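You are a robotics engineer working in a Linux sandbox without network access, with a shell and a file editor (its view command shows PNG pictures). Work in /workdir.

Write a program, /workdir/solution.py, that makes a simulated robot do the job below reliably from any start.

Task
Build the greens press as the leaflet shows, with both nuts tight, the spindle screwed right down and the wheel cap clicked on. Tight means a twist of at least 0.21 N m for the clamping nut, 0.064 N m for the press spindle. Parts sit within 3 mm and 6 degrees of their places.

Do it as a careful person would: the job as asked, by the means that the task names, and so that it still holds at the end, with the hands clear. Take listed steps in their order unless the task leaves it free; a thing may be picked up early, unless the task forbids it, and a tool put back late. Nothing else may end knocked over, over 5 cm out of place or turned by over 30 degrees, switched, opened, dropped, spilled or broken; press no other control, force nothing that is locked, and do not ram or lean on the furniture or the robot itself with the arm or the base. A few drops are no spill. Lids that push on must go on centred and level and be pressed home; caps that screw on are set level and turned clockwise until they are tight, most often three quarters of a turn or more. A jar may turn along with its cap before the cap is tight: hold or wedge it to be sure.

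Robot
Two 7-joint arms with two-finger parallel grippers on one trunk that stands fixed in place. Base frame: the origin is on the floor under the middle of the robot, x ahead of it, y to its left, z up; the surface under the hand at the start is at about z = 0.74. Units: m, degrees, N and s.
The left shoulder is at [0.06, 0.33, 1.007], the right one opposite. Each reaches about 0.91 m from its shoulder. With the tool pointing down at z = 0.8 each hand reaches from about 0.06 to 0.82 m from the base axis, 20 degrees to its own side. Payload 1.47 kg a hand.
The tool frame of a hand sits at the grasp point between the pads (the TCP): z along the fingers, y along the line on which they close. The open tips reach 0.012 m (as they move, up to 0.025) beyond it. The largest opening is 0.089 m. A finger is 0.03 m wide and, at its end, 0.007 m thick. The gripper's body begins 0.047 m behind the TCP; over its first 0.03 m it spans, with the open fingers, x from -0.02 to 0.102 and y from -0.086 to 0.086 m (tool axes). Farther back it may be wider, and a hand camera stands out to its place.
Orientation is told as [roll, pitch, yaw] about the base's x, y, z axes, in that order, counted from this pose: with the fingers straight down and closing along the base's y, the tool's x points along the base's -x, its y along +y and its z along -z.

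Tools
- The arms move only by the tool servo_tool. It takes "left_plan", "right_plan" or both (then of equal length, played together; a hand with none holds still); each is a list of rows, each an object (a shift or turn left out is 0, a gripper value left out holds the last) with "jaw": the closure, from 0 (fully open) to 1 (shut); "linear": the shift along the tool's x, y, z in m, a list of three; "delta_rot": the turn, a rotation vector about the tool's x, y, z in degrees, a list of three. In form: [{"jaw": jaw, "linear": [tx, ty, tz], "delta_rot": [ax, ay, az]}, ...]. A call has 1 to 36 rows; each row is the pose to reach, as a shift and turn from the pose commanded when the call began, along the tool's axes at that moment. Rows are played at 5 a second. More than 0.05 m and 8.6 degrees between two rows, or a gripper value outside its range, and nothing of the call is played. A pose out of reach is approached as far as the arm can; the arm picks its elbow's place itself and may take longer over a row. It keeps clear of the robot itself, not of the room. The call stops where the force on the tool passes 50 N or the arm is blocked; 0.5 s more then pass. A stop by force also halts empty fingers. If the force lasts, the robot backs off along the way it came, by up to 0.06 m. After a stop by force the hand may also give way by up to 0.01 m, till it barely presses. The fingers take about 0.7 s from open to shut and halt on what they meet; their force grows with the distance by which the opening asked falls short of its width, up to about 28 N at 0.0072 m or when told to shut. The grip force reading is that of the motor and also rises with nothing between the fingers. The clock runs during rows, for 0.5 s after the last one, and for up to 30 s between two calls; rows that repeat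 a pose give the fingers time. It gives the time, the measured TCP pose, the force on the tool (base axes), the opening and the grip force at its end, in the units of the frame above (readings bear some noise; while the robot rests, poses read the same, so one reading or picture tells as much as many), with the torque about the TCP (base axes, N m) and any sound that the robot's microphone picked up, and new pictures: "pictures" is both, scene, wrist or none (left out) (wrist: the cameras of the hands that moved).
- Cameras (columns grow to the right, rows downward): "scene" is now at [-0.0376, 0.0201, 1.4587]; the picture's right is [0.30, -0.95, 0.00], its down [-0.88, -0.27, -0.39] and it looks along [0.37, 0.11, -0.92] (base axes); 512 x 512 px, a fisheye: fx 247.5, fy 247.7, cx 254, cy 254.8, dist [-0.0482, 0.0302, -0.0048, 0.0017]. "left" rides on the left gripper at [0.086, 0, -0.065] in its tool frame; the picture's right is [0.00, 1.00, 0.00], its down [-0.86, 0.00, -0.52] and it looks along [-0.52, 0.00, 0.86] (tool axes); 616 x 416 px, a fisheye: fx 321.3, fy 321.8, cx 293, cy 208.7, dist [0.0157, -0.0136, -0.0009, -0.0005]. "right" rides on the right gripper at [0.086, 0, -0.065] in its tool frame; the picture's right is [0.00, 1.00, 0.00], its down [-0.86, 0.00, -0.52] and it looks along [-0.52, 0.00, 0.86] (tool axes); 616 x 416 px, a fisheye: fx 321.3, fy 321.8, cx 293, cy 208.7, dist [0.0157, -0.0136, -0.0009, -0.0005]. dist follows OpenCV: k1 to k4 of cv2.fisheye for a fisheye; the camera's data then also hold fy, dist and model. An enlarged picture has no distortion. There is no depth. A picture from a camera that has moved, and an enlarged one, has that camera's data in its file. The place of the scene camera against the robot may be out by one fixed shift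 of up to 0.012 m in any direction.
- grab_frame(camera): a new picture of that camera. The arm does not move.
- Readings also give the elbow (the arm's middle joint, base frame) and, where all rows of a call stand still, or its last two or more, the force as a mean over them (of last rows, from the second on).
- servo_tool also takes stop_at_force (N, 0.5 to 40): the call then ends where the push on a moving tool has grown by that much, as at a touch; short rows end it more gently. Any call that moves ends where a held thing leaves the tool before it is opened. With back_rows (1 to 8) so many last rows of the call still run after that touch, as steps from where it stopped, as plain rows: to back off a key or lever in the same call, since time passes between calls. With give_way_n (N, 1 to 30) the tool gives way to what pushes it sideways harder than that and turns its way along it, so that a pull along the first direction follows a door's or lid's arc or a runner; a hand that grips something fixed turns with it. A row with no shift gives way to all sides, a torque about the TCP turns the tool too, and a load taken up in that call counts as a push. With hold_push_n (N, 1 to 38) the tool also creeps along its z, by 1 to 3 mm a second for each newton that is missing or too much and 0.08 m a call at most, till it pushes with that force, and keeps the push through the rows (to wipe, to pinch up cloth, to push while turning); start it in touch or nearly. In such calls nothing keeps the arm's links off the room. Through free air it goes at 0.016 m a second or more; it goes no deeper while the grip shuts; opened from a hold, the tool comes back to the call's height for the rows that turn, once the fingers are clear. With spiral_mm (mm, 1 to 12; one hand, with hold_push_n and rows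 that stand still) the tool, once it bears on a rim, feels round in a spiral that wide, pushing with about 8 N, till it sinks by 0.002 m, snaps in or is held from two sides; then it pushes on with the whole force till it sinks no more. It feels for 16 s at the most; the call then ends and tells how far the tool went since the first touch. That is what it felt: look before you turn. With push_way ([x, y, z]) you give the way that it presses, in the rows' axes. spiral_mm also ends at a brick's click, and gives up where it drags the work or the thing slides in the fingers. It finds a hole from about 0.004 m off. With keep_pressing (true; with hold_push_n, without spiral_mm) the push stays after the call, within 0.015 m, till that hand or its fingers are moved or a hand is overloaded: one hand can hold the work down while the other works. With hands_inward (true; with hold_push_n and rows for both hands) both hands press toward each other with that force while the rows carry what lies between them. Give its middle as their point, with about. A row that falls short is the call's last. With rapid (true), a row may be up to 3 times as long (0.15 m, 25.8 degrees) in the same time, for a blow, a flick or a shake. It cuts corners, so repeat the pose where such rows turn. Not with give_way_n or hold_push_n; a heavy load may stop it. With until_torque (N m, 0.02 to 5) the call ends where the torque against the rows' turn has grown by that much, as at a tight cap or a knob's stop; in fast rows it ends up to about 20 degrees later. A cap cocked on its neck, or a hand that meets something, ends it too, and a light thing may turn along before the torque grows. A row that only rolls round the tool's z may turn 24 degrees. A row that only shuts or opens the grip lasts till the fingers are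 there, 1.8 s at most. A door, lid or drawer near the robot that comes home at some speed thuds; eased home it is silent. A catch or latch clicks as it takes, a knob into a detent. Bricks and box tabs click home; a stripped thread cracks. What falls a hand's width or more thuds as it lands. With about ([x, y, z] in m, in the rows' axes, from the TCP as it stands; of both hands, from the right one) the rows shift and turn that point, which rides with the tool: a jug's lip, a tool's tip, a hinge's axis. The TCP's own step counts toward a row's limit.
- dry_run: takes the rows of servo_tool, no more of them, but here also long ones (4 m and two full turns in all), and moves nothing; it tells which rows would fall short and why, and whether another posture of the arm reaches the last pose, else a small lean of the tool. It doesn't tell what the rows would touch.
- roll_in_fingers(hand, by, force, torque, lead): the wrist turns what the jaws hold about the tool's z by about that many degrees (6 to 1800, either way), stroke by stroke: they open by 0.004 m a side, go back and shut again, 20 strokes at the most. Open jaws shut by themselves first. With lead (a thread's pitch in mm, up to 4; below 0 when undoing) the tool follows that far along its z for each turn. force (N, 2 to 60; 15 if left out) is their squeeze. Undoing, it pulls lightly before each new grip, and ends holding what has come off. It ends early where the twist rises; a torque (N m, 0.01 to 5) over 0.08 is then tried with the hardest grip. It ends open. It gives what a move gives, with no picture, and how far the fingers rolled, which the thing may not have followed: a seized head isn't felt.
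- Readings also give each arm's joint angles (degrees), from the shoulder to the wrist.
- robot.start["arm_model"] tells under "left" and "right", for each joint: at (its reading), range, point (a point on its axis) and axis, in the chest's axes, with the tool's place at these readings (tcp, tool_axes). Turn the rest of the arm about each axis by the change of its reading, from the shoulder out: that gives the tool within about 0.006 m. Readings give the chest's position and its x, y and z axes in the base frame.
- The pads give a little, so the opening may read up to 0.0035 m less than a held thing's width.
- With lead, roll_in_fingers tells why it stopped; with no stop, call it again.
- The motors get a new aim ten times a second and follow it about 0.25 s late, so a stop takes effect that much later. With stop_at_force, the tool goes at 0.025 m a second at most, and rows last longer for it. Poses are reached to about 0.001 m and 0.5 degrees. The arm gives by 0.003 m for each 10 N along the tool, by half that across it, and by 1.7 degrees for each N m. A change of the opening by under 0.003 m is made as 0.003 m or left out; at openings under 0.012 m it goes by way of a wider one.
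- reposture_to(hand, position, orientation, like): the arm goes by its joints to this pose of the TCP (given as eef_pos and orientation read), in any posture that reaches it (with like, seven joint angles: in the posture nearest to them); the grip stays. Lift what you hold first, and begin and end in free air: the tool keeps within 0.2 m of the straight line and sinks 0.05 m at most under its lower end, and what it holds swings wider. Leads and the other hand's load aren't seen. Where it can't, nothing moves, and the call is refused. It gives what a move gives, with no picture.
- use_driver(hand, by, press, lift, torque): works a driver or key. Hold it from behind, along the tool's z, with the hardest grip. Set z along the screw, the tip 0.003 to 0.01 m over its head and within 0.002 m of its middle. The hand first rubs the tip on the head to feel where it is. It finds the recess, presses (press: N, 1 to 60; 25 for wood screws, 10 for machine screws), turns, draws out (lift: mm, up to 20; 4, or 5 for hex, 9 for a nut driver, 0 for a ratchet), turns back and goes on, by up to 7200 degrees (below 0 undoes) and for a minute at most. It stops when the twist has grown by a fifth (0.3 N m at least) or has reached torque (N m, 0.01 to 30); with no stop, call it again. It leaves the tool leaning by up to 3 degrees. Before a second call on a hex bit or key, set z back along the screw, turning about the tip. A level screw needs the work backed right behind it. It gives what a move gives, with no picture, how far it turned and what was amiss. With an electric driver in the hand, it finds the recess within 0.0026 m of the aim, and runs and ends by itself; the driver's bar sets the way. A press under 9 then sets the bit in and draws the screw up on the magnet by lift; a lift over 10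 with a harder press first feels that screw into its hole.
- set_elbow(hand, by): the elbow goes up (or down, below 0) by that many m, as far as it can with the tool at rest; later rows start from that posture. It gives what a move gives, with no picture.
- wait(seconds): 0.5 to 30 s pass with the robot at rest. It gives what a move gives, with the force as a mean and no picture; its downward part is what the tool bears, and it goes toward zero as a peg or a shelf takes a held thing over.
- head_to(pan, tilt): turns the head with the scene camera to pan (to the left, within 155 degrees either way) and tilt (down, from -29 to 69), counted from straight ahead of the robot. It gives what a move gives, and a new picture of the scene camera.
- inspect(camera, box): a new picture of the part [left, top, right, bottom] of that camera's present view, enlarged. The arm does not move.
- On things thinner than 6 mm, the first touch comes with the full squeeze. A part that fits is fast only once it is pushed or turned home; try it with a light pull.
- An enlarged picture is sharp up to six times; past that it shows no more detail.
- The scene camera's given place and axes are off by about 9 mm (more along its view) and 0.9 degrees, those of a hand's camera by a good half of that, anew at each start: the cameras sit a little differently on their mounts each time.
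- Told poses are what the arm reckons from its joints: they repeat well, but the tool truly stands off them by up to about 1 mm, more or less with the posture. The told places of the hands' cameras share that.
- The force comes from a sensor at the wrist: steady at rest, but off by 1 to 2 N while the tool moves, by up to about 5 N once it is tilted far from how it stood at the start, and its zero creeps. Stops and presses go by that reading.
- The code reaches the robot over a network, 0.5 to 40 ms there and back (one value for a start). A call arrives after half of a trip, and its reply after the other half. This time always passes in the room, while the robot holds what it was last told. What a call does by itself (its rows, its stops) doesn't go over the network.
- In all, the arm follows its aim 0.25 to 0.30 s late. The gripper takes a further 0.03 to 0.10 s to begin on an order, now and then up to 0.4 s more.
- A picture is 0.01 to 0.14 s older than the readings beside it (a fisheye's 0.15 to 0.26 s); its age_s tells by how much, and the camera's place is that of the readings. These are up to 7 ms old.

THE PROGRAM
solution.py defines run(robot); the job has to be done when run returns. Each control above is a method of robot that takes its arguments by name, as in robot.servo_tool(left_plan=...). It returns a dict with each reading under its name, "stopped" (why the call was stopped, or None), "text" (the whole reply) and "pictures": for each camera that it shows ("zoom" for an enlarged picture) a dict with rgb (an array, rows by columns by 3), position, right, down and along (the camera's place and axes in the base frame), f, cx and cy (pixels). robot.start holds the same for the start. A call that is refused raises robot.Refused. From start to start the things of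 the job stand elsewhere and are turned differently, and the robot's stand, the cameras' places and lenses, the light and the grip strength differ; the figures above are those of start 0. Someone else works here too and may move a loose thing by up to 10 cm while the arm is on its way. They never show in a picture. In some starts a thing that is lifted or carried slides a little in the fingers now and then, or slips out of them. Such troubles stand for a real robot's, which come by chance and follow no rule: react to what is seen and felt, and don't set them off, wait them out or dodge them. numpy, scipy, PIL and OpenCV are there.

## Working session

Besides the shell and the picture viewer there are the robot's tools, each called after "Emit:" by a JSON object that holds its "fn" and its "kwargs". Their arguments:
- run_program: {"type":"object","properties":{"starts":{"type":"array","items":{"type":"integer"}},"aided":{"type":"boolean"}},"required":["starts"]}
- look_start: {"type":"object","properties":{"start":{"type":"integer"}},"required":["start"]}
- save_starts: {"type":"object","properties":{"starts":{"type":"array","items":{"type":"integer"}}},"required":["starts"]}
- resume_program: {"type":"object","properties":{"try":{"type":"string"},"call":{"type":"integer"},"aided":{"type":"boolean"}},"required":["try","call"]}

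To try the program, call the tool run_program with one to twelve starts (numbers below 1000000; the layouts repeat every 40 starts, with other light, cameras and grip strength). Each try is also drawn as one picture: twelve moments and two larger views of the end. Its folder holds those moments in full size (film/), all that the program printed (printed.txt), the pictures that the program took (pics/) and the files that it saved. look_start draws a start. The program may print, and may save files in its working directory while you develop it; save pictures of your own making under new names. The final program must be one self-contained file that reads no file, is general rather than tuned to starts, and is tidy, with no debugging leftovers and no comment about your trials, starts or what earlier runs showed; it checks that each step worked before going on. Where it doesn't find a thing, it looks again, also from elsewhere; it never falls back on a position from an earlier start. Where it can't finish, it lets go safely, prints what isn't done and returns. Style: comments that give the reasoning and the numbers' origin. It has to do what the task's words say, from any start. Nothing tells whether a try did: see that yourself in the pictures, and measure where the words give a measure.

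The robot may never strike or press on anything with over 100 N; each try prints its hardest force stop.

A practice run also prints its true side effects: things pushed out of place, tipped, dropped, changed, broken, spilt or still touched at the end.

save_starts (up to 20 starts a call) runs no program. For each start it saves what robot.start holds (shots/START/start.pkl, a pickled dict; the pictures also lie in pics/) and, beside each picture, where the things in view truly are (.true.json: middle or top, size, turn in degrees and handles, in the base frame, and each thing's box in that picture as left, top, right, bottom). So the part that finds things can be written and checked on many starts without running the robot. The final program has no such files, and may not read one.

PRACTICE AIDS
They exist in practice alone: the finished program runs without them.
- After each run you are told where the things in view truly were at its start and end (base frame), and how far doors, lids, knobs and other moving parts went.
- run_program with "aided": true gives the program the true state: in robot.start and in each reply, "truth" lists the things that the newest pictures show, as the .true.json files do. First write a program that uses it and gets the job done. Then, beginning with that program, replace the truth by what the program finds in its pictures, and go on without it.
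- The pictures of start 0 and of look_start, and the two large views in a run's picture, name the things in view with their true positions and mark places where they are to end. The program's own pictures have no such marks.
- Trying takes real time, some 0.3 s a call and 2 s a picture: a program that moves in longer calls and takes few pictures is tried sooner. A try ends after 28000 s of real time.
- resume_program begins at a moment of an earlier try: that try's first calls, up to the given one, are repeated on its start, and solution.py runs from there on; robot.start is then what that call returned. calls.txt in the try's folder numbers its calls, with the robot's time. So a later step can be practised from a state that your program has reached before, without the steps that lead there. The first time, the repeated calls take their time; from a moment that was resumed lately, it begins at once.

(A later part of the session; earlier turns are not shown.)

View /tmp/v.png

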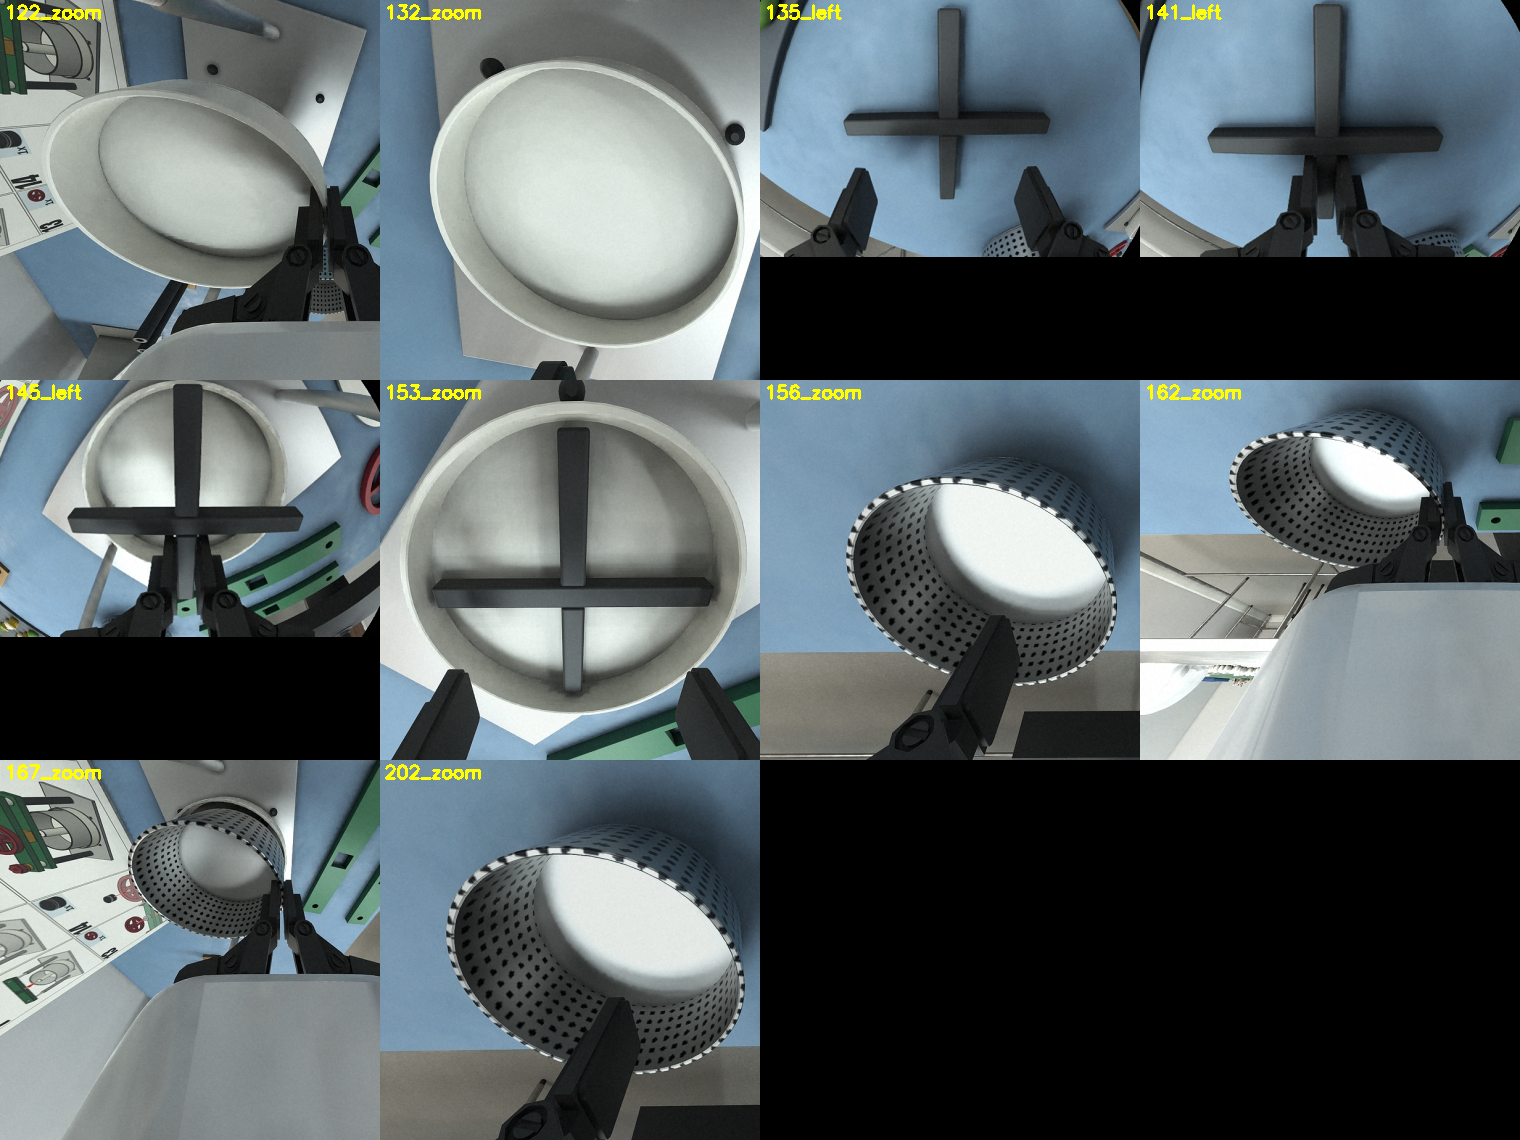

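```bash
cd /workdir; ls; ls src dev | head -80; wc -l src/*; cat src/p8_job.py
```

```text
__pycache__
dev
pics
runs
shots
solution.py
src
src_bak1
src_bak2
src_bak3
src_bak4
src_bak5
src_bak6
src_bak7
start0
dev:
base.py
cam.py
det.py
dims.py
dish_off.py
ed.py
final_a.py
h_base.py
h_c2.py
h_cal.py
h_dims.py
h_drop.py
h_flip.py
h_flipw.py
h_job.py
h_kin.py
h_lim.py
h_sp.py
h_survey.py
h_t1.py
h_t2.py
hrank.py
hunts.py
hv.py
idt.py
idv.py
kin.py
kjob.py
ksim.py
lg.sh
lst.py
mk.sh
ov.py
pv.py
st.py
sv.py
tools.py

src:
p1_geom.py
p2_shapes.py
p3_vision.py
p4_find.py
p5_arm.py
p6_plan.py
p7_cell.py
p8_job.py
    89 src/p1_geom.py
   332 src/p2_shapes.py
   333 src/p3_vision.py
   161 src/p4_find.py
   300 src/p5_arm.py
   133 src/p6_plan.py
   454 src/p7_cell.py
   213 src/p8_job.py
  2015 total

# --------------------------------------------------------------------------
# The job
# --------------------------------------------------------------------------

class Step:
    """One part and its seat (mm, degrees) on a base. `mate` is what it has to be lined up with.

    The part is brought to `entry` mm above its seat; the rest of the way it is
    screwed or pressed. Or it is let go `drop` mm above its seat, and slides there."""

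    def __init__(self, shape, z, x=0, yaw=0, base=STAND, mate=None, entry=0.0, drop=0.0):
        self.shape, self.base, self.mate = shape, base, mate
        self.seat, self.entry, self.drop = standing(x * MM, 0, z * MM, yaw), entry * MM, drop * MM


RODS = (ROD_X, -ROD_X)
# The leaflet's order. Each height is the sum of the parts' sizes below it.
# The rods thicken at 160 mm. A beam held by its middle jams there at the slightest tilt,
# while a free one finds its way; so it is let go just above, with both rods through it.
# The threads begin 7.6 mm (nut) and 9.3 mm (spindle) before their ends, as felt by the hand.
STEPS = [Step(DISH, 10), Step(TRIVET, 14, yaw=45), Step(CUP, 26), Step(PLATE, 30),
         *[Step(SLEEVE, 10, x, mate=STAND) for x in RODS],
         Step(BEAM, 120, drop=44),
         *[Step(SPACER, 132, x, mate=STAND) for x in RODS],
         Step(BUSH, 122, mate=BEAM),
         Step(BEAM, 148, drop=16),
         *[Step(WASHER, 160, x, mate=STAND) for x in RODS],
         *[Step(NUT, 168, x, mate=STAND, entry=7.6) for x in RODS],
         Step(SPINDLE, 112, mate=BUSH, entry=9.3),
         Step(WHEEL, 67, base=SQUARED_SPINDLE),
         Step(CAP, 85, base=SQUARED_SPINDLE, mate=SQUARED_SPINDLE)]
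# Pitch (mm) and twist (N m): about half as much again as the 0.21 and 0.064 that count as tight.
THREADS = {NUT: (1.25, 0.3), SPINDLE: (1.5, 0.1)}
FIRM = 38           # N: push fits take up to about 35
TRIES = 10


class Press(Workplace):
    def __init__(self, robot):
        super().__init__(robot)
        # One hand measures the stand and fits the parts, so that its errors cancel; the stand
        # is on the left. The other hand brings what that one can't reach.
        self.fitter = self.arms[1]
        self.fitted = []        # the stand and all that is on it

    def latest(self, shape):
        return next((thing for thing in reversed(self.fitted) if thing.shape is shape), None)

    def locate_stand(self):
        """Measure each rod from right above it. The fitted parts go with the stand."""
        self.fitted = self.fitted or self.find(STAND)
        arm, stand, rods = self.fitter, self.fitted[0], []
        way = arm.outward(stand.pose[:3, 3])
        way += wrap(bearing(stand.pose[:3, 0]) - way, 180)
        for x in RODS:
            rod = carry(stand.pose, [(x * MM, 0, z * MM) for z in (155, 181, 215)])
            poses = [arm.raised(hand_pose(rod[2], way, 0, roll), self.things, MARGIN, OPEN)
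                     for roll in (0, 10, -10, 20, -20)]
            self.go(arm, min(poses, key=arm.cost), OPEN)
            pose, support = self.measure([arm.close_up(rod[:2], 12 * MM)], stand, 8 * MM)
            if support < GLIMPSED:
                if self.fitted == [stand]:      # while it is bare, it can be sought like any part
                    self.forget(self.fitted.pop())
                raise Trouble("the stand's rods aren't where they were")
            rods.append(carry(pose, (x * MM, 0, 0)))
        change = standing(*np.mean(rods, axis=0), bearing(rods[0] - rods[1])) @ inverse(stand.pose)
        for thing in self.fitted:
            thing.pose = change @ thing.pose

    def locate_square(self, spindle):
        """Measure from two sides how the spindle's square has ended up."""
        arm, views, foot = self.fitter, [], spindle.pose[:3, 3]
        for way in (0, -100):
            self.go(arm, hand_pose(foot + (0, 0, 0.125), arm.outward(foot) + way), OPEN)
            views.append(arm.close_up(foot + [(0, 0, 0.045), (0, 0, 0.095)], 20 * MM))
            views[-1].hidden_by = self.others(spindle)
        guess = search(views, SQUARED_SPINDLE, spindle.pose, 4 * MM, range(-45, 45, 3))
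        pose, support = fit(views, SQUARED_SPINDLE, guess, [0.002, 0.002, 0.004, 0, 0, 3], 3 * MM)
        if support < GLIMPSED:
            raise Trouble("the spindle's square can't be made out")
        for _ in range(2):
            pose = pose @ turn("Z", edge_turn(views, SQUARED_SPINDLE, pose))
        spindle.shape, spindle.pose = SQUARED_SPINDLE, pose

    def upright_over(self, point):
        """The arm that can best point straight down at this point, and that pose."""
        def pose(arm):
            return hand_pose(point, arm.outward(point))

        arm = min(self.arms, key=lambda arm: arm.stretch(pose(arm)))
        if self.fitter.stretch(pose(self.fitter)) < LONGEST:
            arm = self.fitter
        return arm, arm.in_reach(pose(arm))

    def feel_top(self, part, seat, force=0):
        """Press on a part with the shut fingertips. Returns how far it then stands above its seat."""
        arm, pose = self.upright_over(carry(seat, (0, 0, part.shape.height + tip_length(0))))
        above = arm.in_reach(arm.raised(pose, self.things, MARGIN, 0))
        self.go(arm, above, 0)
        arm.set_jaws(0)
        if force:
            arm.move(shift(z=-3 * MM) @ pose, 3 * MM, stop_at_force=TOUCH)
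            for _ in range(2):
                arm.push(force)
            arm.move(shift(z=force * 0.3 * MM + 3 * MM) @ arm.pose)      # the arm gives by 0.3 mm a newton
        arm.move(shift(z=-5 * MM) @ pose, 2 * MM, stop_at_force=TOUCH)
        height = arm.pose[2, 3] - pose[2, 3]
        arm.move(above)
        return height

    def screw_down(self, part, seat):
        """Turn a nut or the spindle until it is tight, and feel that it is right down."""
        (pitch, torque), pinch = THREADS[part.shape], part.shape.pinches[0]
        height = pinch.low + tip_length(pinch.width)        # of the TCP above the part's underside
        arm, pose = self.upright_over(carry(part.pose, (0, 0, height)))
        self.go(arm, self.hover(arm, pose, part), OPEN)
        seen, support = self.measure([arm.close_up(part.points(), 10 * MM)], part, 3 * MM, 30)
        if support > SEEN:
            pose[:2, 3] = seen[:2, 3]
        arm.set_jaws(pinch.width + 18 * MM)
        for _ in range(6):      # a call makes about three turns, and there are six or seven
            arm.move(pose, 5 * MM, stop_at_force=2 * TOUCH)
            stopped = arm.read(self.robot.roll_in_fingers(
                hand=arm.side, by=1800, force=15, torque=torque, lead=pitch))
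            pose[2, 3] = max(arm.pose[2, 3], seat[2, 3] + height)
            part.pose = frame(pose[:3, 3] - (0, 0, height), seat[:3, :3])
            if stopped:
                break
        arm.move(self.hover(arm, arm.pose, part), 0.015)
        if "torque" not in (stopped or ""):
            raise Trouble(f"the {part.shape.name} doesn't get tight: {stopped}")
        if abs(gap := self.feel_top(part, part.pose) + part.pose[2, 3] - seat[2, 3]) > 2.5 * MM:
            raise Trouble(f"the {part.shape.name} is tight {gap / MM:.0f} mm above its seat")

    def bring(self, step, goal):
        """Move a part of the step's kind until it is seen to be at the goal. Returns it."""
        # A part that nothing guides is put down again if it is half the allowed 3 mm off.
        guided, puts = step.mate or step.drop or step.base is not STAND, 0
        for _ in range(TRIES + 2):
            # A part that has slipped out may have landed just where it was to go.
            part = min(self.find(step.shape, [Thing(step.shape, goal)]),
                       key=lambda part: np.linalg.norm((part.pose - goal)[:3, 3]))
            miss = as_step(inverse(goal) @ part.pose)
            miss[2] -= np.clip(miss[2], -step.entry, 0)     # it may be partly screwed in already
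            askew = abs(wrap(miss[5], step.shape.period)) if step.shape is TRIVET else 0
            near = np.linalg.norm(miss[:3]) < (4 if guided else min(2.6, 1.4 + 0.2 * puts)) * MM
            if near and max(askew, lean(part.pose)) < 3:
                return part
            moves = lean(part.pose) < 1 and plan_move(part, goal, [self.fitter], self.things, SLANTS_TO_FIT)
            if not moves:
                self.bring_closer(part, goal, self.fitter)
            elif self.sight(pick := moves[0]):
                self.take(pick)
                seat = moves[1].pose @ inverse(pick.hold)
                self.put_on(self.fitter, seat, pick.opening, self.latest(step.mate), step.drop)
                puts += 1
        raise Trouble(f"the {step.shape.name} doesn't come to rest at its place")

    def fit_part(self, step):
        if step.shape in (DISH, BEAM):
            self.locate_stand()
        seat = self.latest(step.base).pose @ step.seat
        part = self.bring(step, shift(z=step.entry) @ seat)
        if step.shape in THREADS:
            self.screw_down(part, seat)
        if step.shape is NUT and (first := self.latest(NUT)):
            self.screw_down(first, first.pose)      # the second nut may have drawn the beams further down
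        if step.shape is SPINDLE:
            self.locate_square(part)
        if step.shape is BUSH and (gap := self.feel_top(part, seat, FIRM)) > 2.5 * MM:
            raise Trouble(f"the bush stands {gap / MM:.0f} mm proud")
        if step.shape is CAP:
            self.feel_top(part, seat, FIRM)
            if not any("snap" in sound for arm in self.arms for sound in arm.heard):
                raise Trouble("the wheel cap didn't click")
        if step.shape is not SPINDLE:
            part.pose = seat
        self.loose.remove(part)
        self.fitted.append(part)

    def insist(self, action, *arguments):
        """Do something; after a mishap, clear up and try again."""
        for tries in range(TRIES):
            try:
                if tries:
                    self.recover()
                return action(*arguments)
            except (Trouble, self.robot.Refused) as trouble:
                print(f"Mishap: {trouble}.")
                self.outdated |= isinstance(trouble, Hindrance)
        raise Trouble("it went wrong too often")

    def hands_off(self):
        self.recover()
        for arm in self.arms:
            self.park(arm)


def run(robot):
    press, steps = Press(robot), list(STEPS)
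    try:
        press.insist(press.take_stock)
        while steps:
            press.insist(press.fit_part, steps[0])
            del steps[0]
        print("The press is built.")
    except Trouble:
        print("Not done: " + ", ".join(step.shape.name for step in steps) + ".")
    try:
        press.insist(press.hands_off)
    except Trouble:
        print("The hands could not be moved clear.")
```

```bash
cd /workdir; cat src/p7_cell.py
```

```text
# --------------------------------------------------------------------------
# The workplace: finding parts, picking them up and putting them down
# --------------------------------------------------------------------------

# What to look for and how many. Things of a rare colour or a large size come first,
# so that they can't be mistaken for the later ones.
KIT = {BEAM: 2, WHEEL: 1, STAND: 1, DISH: 1, PLATE: 1, CUP: 1, TRIVET: 1, LEAFLET: 1,
       SLEEVE: 2, BLOCK: 1, BUSH: 1, NUT: 2, WASHER: 2, CAP: 1, SPINDLE: 1, SPACER: 2}
# From these places, a third of a metre up, the hand cameras see all that the hands reach.
LOOKOUTS = {"right": [(0.72, -0.22), (0.42, -0.2)],
            "left": [(0.42, 0.55), (0.7, 0.55), (0.69, 0.18), (0.44, 0.18)]}
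# Where a camera is checked from: height, bearing and distance aside. Turning the hand shows up an
# error in the camera's place, going aside one in its roll, and coming closer one in its aim.
FAR = [(0.23, -110, -0.07), (0.23, 0, 0), (0.23, 110, 0.07)]        # high enough to clear the rods
NEAR = [(0.055, -110, 0), (0.11, 0, -0.07), (0.055, 0, 0), (0.11, 0, 0.07), (0.055, 110, 0)]
# The share of its edges that a thing must show. In plain view it shows over 0.7; chance gives up to 0.55.
PLAIN = 0.75        # so that there is no need to look any further
SURE = 0.6          # where it may have been moved
SEEN = 0.45         # where only its exact place is in doubt
GLIMPSED = 0.3      # where it has just been felt to be
TOUCH = 5           # N: well above the force reading's noise, well below what the pads hold


class Workplace:
    def __init__(self, robot):
        self.robot = robot
        self.arms = [Arm(robot, "right"), Arm(robot, "left")]
        self.things = []        # everything known to be on the table
        self.loose = []         # those of them that are still to be fitted
        self.strays = set()     # the kinds of part that have gone missing
        self.dead_ends = []     # where a part was looked or reached for in vain
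        self.survey, self.rounds = None, 0
        self.outdated = False   # whether there are signs that things have been moved since the survey

    # ---- taking turns

    def park(self, arm):
        """Move a hand up and out to its own side, clear of the table and the other arm.

        Drawn in further, the upper arm would stand upright, from where the shoulder may flip over."""
        home = hand_pose((0.56, 0.6 * arm.sign, 1.04), 28 * arm.sign)
        if apart(arm.pose, home) > 0.02:
            arm.travel(home, self.things, OPEN)
        if arm.twisted():
            arm.untwist()

    def go(self, arm, pose, opening=None):
        for other in self.arms:
            if other is not arm or (arm.twisted() and arm.load is None):
                self.park(other)
        arm.travel(pose, self.things, opening)

    def others(self, part):
        return [thing for thing in self.things if thing is not part]

    # ---- looking over the table

    def look_round(self, arm):
        """Pictures of the arm's side of the table; each round sees it from a new angle."""
        swing = (0, 1, -1)[self.rounds % 3]
        views = []
        for x, y in LOOKOUTS[arm.side]:
            self.go(arm, hand_pose((x - 0.02 * abs(swing), y + 0.05 * swing, 1.08), -20 * swing, 24), OPEN)
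            views.append(arm.picture())
        arm.table_hue = np.median([view.table_hue() for view in views], axis=0)
        return views

    def calibrate(self, arm, thing, stations, span):
        """Correct the hand camera's pose by views of a flat part. Returns whether it worked."""
        views, middle = [], thing.pose[:3, 3]
        for height, way, aside in stations:
            way += arm.outward(middle)
            pose = hand_pose(middle + aside * heading(way + 90) + (0, 0, height), way)
            self.go(arm, arm.raised(pose, self.things, MARGIN, OPEN))
            views.append(arm.close_up(thing.points(), 2 * span + 2 * MM))
            views[-1].hidden_by = self.others(thing)
        fix, pose, agreed = calibrate(views, thing, span)
        if agreed:
            arm.fix, thing.pose = arm.fix @ fix, pose
        return agreed

    def take_stock(self):
        """Calibrate the cameras and find everything."""
        views, marks = [], {}
        for arm in self.arms:
            arm.unwind()
        for arm in self.arms:
            while arm not in marks:
                own = self.look_round(arm)
                survey = Survey(own)
                # A hand that points down reaches 0.65 m with ease.
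                area = survey.within([arm.shoulder], 0.65)
                flat = (thing for shape in (WHEEL, BEAM, TRIVET)
                        for score, thing in survey.detect(shape, [], area) if score > 0.35)
                mark = next((thing for thing in flat if self.calibrate(arm, thing, FAR, 12 * MM)), None)
                if mark is not None:
                    marks[arm] = mark
                elif self.rounds < 3:
                    self.rounds += 1
                else:
                    raise Trouble(f"the {arm.side} camera finds no part to check itself on")
            for view in own:
                view.correct(arm.fix)
            views += own
        self.list_kit(views)
        # Now that the obstacles are known, the cameras can be checked from close by.
        for arm, mark in reversed(marks.items()):
            flat = sorted((thing for thing in self.loose if thing.shape in (WHEEL, BEAM)),
                          key=lambda thing: apart(thing.pose, mark.pose))
            any(self.calibrate(arm, thing, NEAR, 2 * MM) for thing in flat
                if np.linalg.norm((thing.middle() - arm.shoulder)[:2]) < 0.68)

    def missing(self, shape):
        return KIT[shape] - sum(thing.shape.name == shape.name for thing in self.things)

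    def list_kit(self, views=(), hints=()):
        """Find all that is missing. A faint match counts only after looks from more angles."""
        views = list(views)
        for looks, least in enumerate((0.3, 0.22, 0.15)):
            if looks or not views:
                self.rounds += 1
                views += [view for arm in self.arms for view in self.look_round(arm)]
            self.survey = Survey(views)
            # Strays come last, as they may lie on any other thing.
            for shape in sorted(filter(self.missing, KIT), key=lambda shape: shape in self.strays):
                if shape in self.strays:
                    self.hunt(shape, hints, SURE - 0.05 * looks)
                else:
                    for _ in range(self.missing(shape)):
                        self.pick_out(shape, hints, least)
            if not any(self.missing(shape) for shape in KIT if shape not in (LEAFLET, BLOCK)):
                return

    def detect(self, shape, hints):
        stands = [thing.middle() for thing in self.things if thing.shape is STAND]
        # The leaflet matters only if it stands by the press, anything else if it is in reach.
        area = (self.survey.within(stands, 0.4) if shape is LEAFLET and stands
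                else self.survey.within([arm.shoulder for arm in self.arms], REACH))
        known = [thing for thing in self.things if not (shape is SLEEVE and thing.shape is PEG)]
        # Known things lend their colour to what lies behind them: the leaflet is as white as a spacer.
        survey = Survey(self.survey.views, known) if shape in (SPACER, *self.strays) else self.survey
        poses = [hint.pose for hint in hints if hint.shape is shape]
        return survey.detect(shape, known, area, shape in self.strays, poses)

    def pick_out(self, shape, hints, least):
        """Add the likeliest thing of this shape to the known ones, if it scores at least this."""
        for score, thing in self.detect(shape, hints)[:1]:
            # Of mere obstacles, rather one too many. Many things in a room are grey like the spindle.
            if score > {LEAFLET: 0.15, BLOCK: 0.15, SPINDLE: 1.6 * least}.get(shape, least):
                self.add(thing)

    def hunt(self, shape, hints, least):
        """Follow the best leads to a stray part; only a close look tells which is true."""
        leads = self.detect(shape, hints)
        # Dead ends make way for new leads, but the two best are always worth another look.
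        leads[2:] = sorted(leads[2:], key=lambda lead: -lead[0] * 0.7 ** self.doubts(lead[1]))
        matches = []
        for _, thing in leads[:7]:
            if sum(support > PLAIN for support, _ in matches) < self.missing(shape):
                support = self.examine(thing, least) * 0.93 ** self.doubts(thing)
                rivals = [match for match in matches if match[1].overlaps(thing, 0.35)]
                if support > max([least] + [rival[0] for rival in rivals]):
                    matches = [match for match in matches if match not in rivals] + [(support, thing)]
        for _, thing in sorted(matches, key=lambda match: -match[0])[:self.missing(shape)]:
            self.add(thing)

    def doubts(self, thing):
        return sum(np.linalg.norm(thing.middle() - place) < 0.02 for place in self.dead_ends)

    def add(self, thing):
        self.things.append(thing)
        if thing.shape.pinches:
            self.loose.append(thing)
        on_rack = lean(thing.pose) < 5 and abs(thing.pose[2, 3] - TABLE - 8 * MM) < 4 * MM
        if thing.shape is SLEEVE and on_rack and not any(
                other.shape is STAND and apart(thing.pose, other.pose) < 0.14 for other in self.things):
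            self.things.append(Thing(PEG, standing(*thing.pose[:2, 3])))

    def forget(self, thing):
        self.things, self.loose = self.others(thing), [part for part in self.loose if part is not thing]

    def find(self, shape, hints=()):
        """The loose things of this shape. If anything is amiss, the table is looked over again."""
        if self.missing(shape) or self.outdated:
            if self.missing(shape) and shape.pinches:
                self.strays.add(shape)
            hints, self.outdated = [*hints, *self.loose], False
            for part in self.loose:     # whatever moved one thing may have moved others as well
                self.forget(part)
            self.list_kit(hints=hints)
        known = [thing for thing in (self.loose if shape.pinches else self.things) if thing.shape is shape]
        if not known:
            raise Trouble(f"the {shape.name} is nowhere to be seen")
        return known

    # ---- looking closely

    def measure(self, views, thing, span, turns=0):
        """The pose of a thing that rests where it is thought to, give or take `span`, and its support."""
        for view in views:
            view.hidden_by = self.others(thing)
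        # The two edges of a thin wall are easily mixed up, so a poor match is sought anew
        # from a little nearer and farther.
        results = []
        for dz in (0, 2 * MM, -2 * MM):
            guess = search(views, thing.shape, shift(z=dz) @ thing.pose, span, thing.likely_turns(turns))
            results.append(fit(views, thing.shape, guess, [0.003, 0.003, 0.001, 0, 0, 3 if turns else 0]))
            if results[-1][1] > PLAIN:
                break
        pose, support = max(results, key=lambda result: result[1])
        # One picture tells the distance poorly, so go along the line of sight to the known height.
        seen = carry(pose, views[0].edges(thing.shape, pose)[0] if support else [(0, 0, 0)])
        ray = seen.mean(0) - views[0].pose[:3, 3] if len(seen) else np.array([0, 0, -1])
        return shift(*ray * (thing.pose[2, 3] - pose[2, 3]) / ray[2]) @ pose, support

    def examine(self, part, least):
        """Look at a part's place from two sides and find out how it lies.

        Returns the support for that, or 0 if it isn't there. Each new try looks from other sides."""
        middle, swing = part.middle(), (0, 40, -40)[self.doubts(part) % 3]

        def vantage(arm, way):
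            poses = [hand_pose(middle, arm.outward(middle) + way, tilt) for tilt in (0, 15, 30, 45)]
            poses = [pose @ shift(z=max(0.1, CRUISE - middle[2]) / pose[2, 2]) for pose in poses]
            return min((arm.raised(pose, self.things, MARGIN, OPEN) for pose in poses), key=arm.cost)

        plans = {arm: [vantage(arm, way) for way in (swing - 50, swing + 50)] for arm in self.arms}
        arm, views = min(plans, key=lambda arm: sum(map(arm.cost, plans[arm]))), []
        for pose in plans[arm]:
            if np.isfinite(arm.cost(pose)):
                self.go(arm, pose, OPEN)
                views.append(arm.close_up(middle[None], 0.03 + max(part.shape.radius, part.shape.height / 2)))
                views[-1].hidden_by = self.others(part)
        if views:
            pose, support = identify(views, part.shape, part.foot(), arm.table_hue, self.others(part))
            if support > least:
                # Of the poses that look the same, take the nearest to what was thought.
                spin = bearing((inverse(pose) @ part.pose)[:3, 0])
                part.pose = pose @ turn("Z", spin - wrap(spin, max(1, part.shape.period)))
                return support
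        self.dead_ends.append(middle)
        return 0

    def relocate(self, part):
        if not self.examine(part, 0.5):
            self.forget(part)
            raise Trouble(f"the {part.shape.name} is gone from its place")

    def hover(self, arm, pose, part):
        """Above a grasp: the open hand is clear of everything and its tips are over the part."""
        top = carry(part.pose, part.shape.body)[:, 2].max()
        tips = carry(pose, [(x, 0, tip_length(OPEN)) for x in (-PAD, PAD)])[:, 2].min()
        pose = shift(z=max(0, top + MARGIN - tips)) @ pose
        return arm.in_reach(arm.raised(pose, self.things, MARGIN, OPEN))

    def sight(self, grasp):
        """Go above a part and measure it. Returns whether it lies as the grasp expects."""
        arm, part = grasp.arm, grasp.thing
        expected, above = part.pose, self.hover(arm, grasp.pose, part)
        self.go(arm, above, OPEN)
        pose, support = self.measure([arm.close_up(part.points(), 15 * MM)], part, 10 * MM, 8)
        if support > SURE:
            part.pose = pose
        else:
            self.relocate(part)
        as_expected = np.abs(part.points() - carry(expected, part.shape.body)).max() < 8 * MM
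        if as_expected and support <= SURE:
            self.go(arm, above, OPEN)
        return as_expected

    def feel_load(self, arm, view):
        """Check how the part lies in the fingers. Returns whether it has slid."""
        part = arm.load
        part.pose = arm.pose @ arm.grip
        pose, support = self.measure([view], part, 3 * MM, 1)
        if apart(pose, part.pose) < 0.8 * MM and support > arm.grip_support - 0.2:
            return False
        # Between the pads it can only sink, swing about the line on which they close, and droop.
        pads = frame(carry(arm.pose, (0, 0, 0.015))) @ turn("Z", bearing(arm.pose[:3, 1]) - 90)
        pose, support = max((fit([view], part.shape, shift(z=-drop * MM) @ part.pose,
                                 [0.0003, 0.0002, 0.004, 1, 6, 0], 4 * MM, pads) for drop in (0, 4, 8)),
                            key=lambda result: result[1])
        if support > SEEN:
            part.pose, arm.grip, arm.grip_support = pose, inverse(arm.pose) @ pose, support
        return True

    # ---- handling

    def take(self, grasp):
        """Come down on a part from above, shut the fingers on it and lift it clear."""
        arm, part = grasp.arm, grasp.thing
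        target = part.pose @ grasp.hold
        above = frame(np.r_[target[:2, 3], arm.pose[2, 3]], target[:3, :3])
        arm.set_jaws(grasp.opening)
        arm.play(arm.line(arm.pose, above) + arm.line(above, target, 5 * MM) + [target], stop_at_force=TOUCH)
        if arm.pose[2, 3] - target[2, 3] < max(2 * MM, grasp.pinch.bite / 2):
            arm.set_jaws(0)
        if not arm.holds(grasp.pinch) or arm.width > grasp.opening - 3 * MM:
            self.dead_ends.append(part.middle())
            if self.doubts(part) > 2:       # it may be something else that looks like it
                self.forget(part)
            raise arm.failed(target, f"the fingers didn't get hold of the {part.shape.name}")
        # The pads have centred the part between them; while it still rests, its height is sure.
        grip = inverse(arm.pose) @ part.pose
        grip[1, 3] = inverse(grasp.hold)[1, 3]
        part.pose = arm.pose @ grip
        pose, support = self.measure([arm.close_up(part.points(), 6 * MM)], part, 3 * MM, 2)
        arm.load, arm.held_width, arm.grip_support = part, arm.width, support
        arm.found = shift(*-part.foot()) @ part.pose
        # A bowl that is held by its wall is seen too much from the side to be measured well.
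        arm.grip = inverse(arm.pose) @ pose if support > SEEN and part.shape not in (DISH, CUP) else grip
        stopped = arm.move(arm.raised(arm.pose, self.others(part), MARGIN, *arm.bulk()), 0.015)
        if stopped or arm.lost_load():
            raise Trouble(f"the {part.shape.name} didn't come along: {stopped}")

    def aim_at(self, arm, seat, mate):
        """Carry the load above its seat and line it up, by one picture of both it and its mate.

        Returns the seat as that picture shows it."""
        part = arm.load
        self.go(arm, arm.raised(seat @ inverse(arm.grip), self.others(part), MARGIN, *arm.bulk()))
        part.pose = arm.pose @ arm.grip
        view = arm.close_up(np.vstack([part.points(), carry(seat, part.shape.body)]), 12 * MM)
        self.feel_load(arm, view)
        if mate is not None:
            pose, support = self.measure([view], mate, 3 * MM)
            if support > SEEN:
                seat = pose @ inverse(mate.pose) @ seat
        arm.move(shift(z=part.pose[2, 3] - seat[2, 3]) @ seat @ inverse(arm.grip))
        return seat

    def lower(self, arm, seat):
        """Lower the load to its seat; where it catches on a rim, feel for the way in."""
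        part, goal, free = arm.load, seat @ inverse(arm.grip), arm.force
        # A wide part touches early, since it hangs up to two degrees askew.
        slack = 2 * MM + part.shape.radius / 28
        for force in [TOUCH] + [2 * TOUCH] * 5:     # a part on a rod rubs a little
            before = arm.pose[2, 3]
            arm.move(shift(z=-MM) @ goal, 3 * MM, stop_at_force=force)
            if before - arm.pose[2, 3] < 1.5 * MM and arm.pose[2, 3] - goal[2, 3] > slack:
                # A tight fit takes a firm push; the pads hold 25 N.
                push, spiral = (25, 2) if part.shape in (BUSH, CAP) else (8, 4)
                arm.push(push, spiral_mm=spiral)
            if arm.lost_load():
                raise Trouble(f"the {part.shape.name} left the fingers")
            if arm.pose[2, 3] - goal[2, 3] < slack:
                return
            # The arm gives by 0.15 mm a newton across the tool; going that way ends the rubbing.
            goal[:2, 3] = arm.pose[:2, 3]
            arm.move(shift(*(arm.force - free)[:2] * 0.15 * MM) @ arm.pose)
        gap = arm.pose[2, 3] - goal[2, 3]
        raise arm.failed(goal, f"the {part.shape.name} sticks {gap / MM:.0f} mm above its seat")

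    def let_go(self, arm, seat, opening, least=GLIMPSED):
        """Open the fingers, rise, and measure where the part has come to rest."""
        part, arm.load = arm.load, None
        part.pose = frame(np.r_[(arm.pose @ arm.grip)[:2, 3], seat[2, 3]], seat[:3, :3])
        arm.set_jaws(opening)
        arm.move(self.hover(arm, arm.pose, part), 0.015)
        arm.set_jaws(OPEN)
        pose, support = self.measure([arm.close_up(part.points(), 10 * MM)], part, 4 * MM, 4)
        if support > least:
            part.pose = pose
        else:
            self.relocate(part)

    def set_down(self, arm, spot, opening, tumble=False):
        """Put the load on the bare table and let go at the first touch; more pushing would tip it."""
        part, goal = arm.load, spot @ inverse(arm.grip)
        self.go(arm, arm.raised(goal, self.others(part), MARGIN, *arm.bulk()))
        arm.move(shift(z=-4 * MM) @ goal, 2 * MM, stop_at_force=TOUCH)
        if arm.lost_load():
            raise Trouble(f"the {part.shape.name} left the fingers")
        if not tumble:
            return self.let_go(arm, spot, opening, SURE)
        part.pose, arm.load = shift(z=TABLE - Thing(part.shape, spot).foot()[2]) @ spot, None
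        arm.set_jaws(opening)
        arm.move(shift(z=3 * MM) @ arm.pose @ way_back(part.shape), 5 * MM)
        arm.move(arm.raised(arm.pose, self.things, MARGIN, OPEN), 0.015)
        self.relocate(part)

    def put_on(self, arm, seat, opening, mate, drop):
        """Put the load on its seat, or let it go `drop` above."""
        part = arm.load
        seat = self.aim_at(arm, seat, mate)
        self.lower(arm, shift(z=drop) @ seat)
        if drop:
            # A long part swings between the pads before the wrist feels that one end has caught.
            self.feel_load(arm, arm.close_up(carry(arm.pose @ arm.grip, part.shape.body), 0))
            if lean(part.pose) > 2:
                raise Trouble(f"the {part.shape.name} has caught at one end")
        self.let_go(arm, seat, opening)

    def recover(self):
        """After a mishap, get both hands empty and up in the clear."""
        for arm in self.arms:
            if arm.load is not None and arm.lost_load():
                self.forget(arm.load)
                arm.load = None
            if arm.load is not None:
                arm.move(arm.raised(arm.pose, self.others(arm.load), MARGIN, *arm.bulk()), 0.01)
                self.put_aside(arm)
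            else:
                arm.set_jaws(min(OPEN, arm.width + 8 * MM))
                arm.move(arm.raised(shift(z=0.01) @ arm.pose, self.things, MARGIN, OPEN), 0.015)

    def put_aside(self, arm):
        """Set the load down on a free place of the table: upright, or else as it was found."""
        part, others, opening = arm.load, self.others(arm.load), arm.width + 10 * MM
        for rest, spot in product((np.eye(4), arm.found), self.spare_places(part)):
            seats = [spot @ turn("Z", yaw) @ rest for yaw in range(0, 360, 30)]
            seat = min(seats, key=lambda seat: arm.cost(seat @ inverse(arm.grip)))
            pose = seat @ inverse(arm.grip)
            if (np.isfinite(arm.cost(pose)) and not arm.failures(pose)
                    and Thing(part.shape, seat).gap(others) > 0.01
                    and clearance(arm.balls(pose, opening), others) > 0):
                return self.set_down(arm, seat, opening)
        raise Trouble(f"there is no room to put the {part.shape.name} down")

    def spare_places(self, part):
        """Free places on the table for this part, those first that are nearest to both shoulders."""
        survey, radius, yaw = self.survey, part.shape.radius, 0
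        room = np.minimum(survey.room(self.others(part)), survey.inland - 0.02)
        if part.shape is BEAM:      # it needs only a strip, across the robot's front like the stand
            room, radius, yaw = minimum_filter1d(room, int(0.22 / survey.CELL), axis=1), 0.025, 90
        far = np.max([np.linalg.norm(survey.grid - arm.shoulder[:2], axis=2) for arm in self.arms], axis=0)
        cost = np.where(room > radius + 0.015, np.abs(far - 0.58) - 1.5 * room, np.inf)
        for _ in range(6):
            cell = np.unravel_index(cost.argmin(), cost.shape)
            if np.isfinite(cost[cell]):
                yield standing(*survey.grid[cell], TABLE, yaw)
                cost[np.linalg.norm(survey.grid - survey.grid[cell], axis=2) < 0.07] = np.inf

    def bring_closer(self, part, seat, arm):
        """Make one move after which the arm can better take the part to its seat.

        What the arm can't take as it lies is stood upright where it can."""
        shape, others = part.shape, self.others(part)
        spots = [spot for spot in self.spare_places(part)
                 if plan_move(Thing(shape, spot), seat, [arm], others, SLANTS_TO_FIT)]
        overturned = shape.rescues and lean(part.pose) > 20
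        plan = None if overturned else plan_transfer(part, spots, self.arms, others)
        tumble = plan is None
        for pinches in (shape.rescues, any_pinches(part)):
            plan = plan or plan_tumble(part, pinches, spots, self.arms, others)
        if plan is None:
            self.dead_ends.append(part.middle())
            self.forget(part)       # it, or something next to it, may have been seen wrongly
            raise Trouble(f"no hand can take the {shape.name} to its place")
        pick, end = plan
        if self.sight(pick):
            self.take(pick)
            self.set_down(pick.arm, end, pick.opening, tumble)
```

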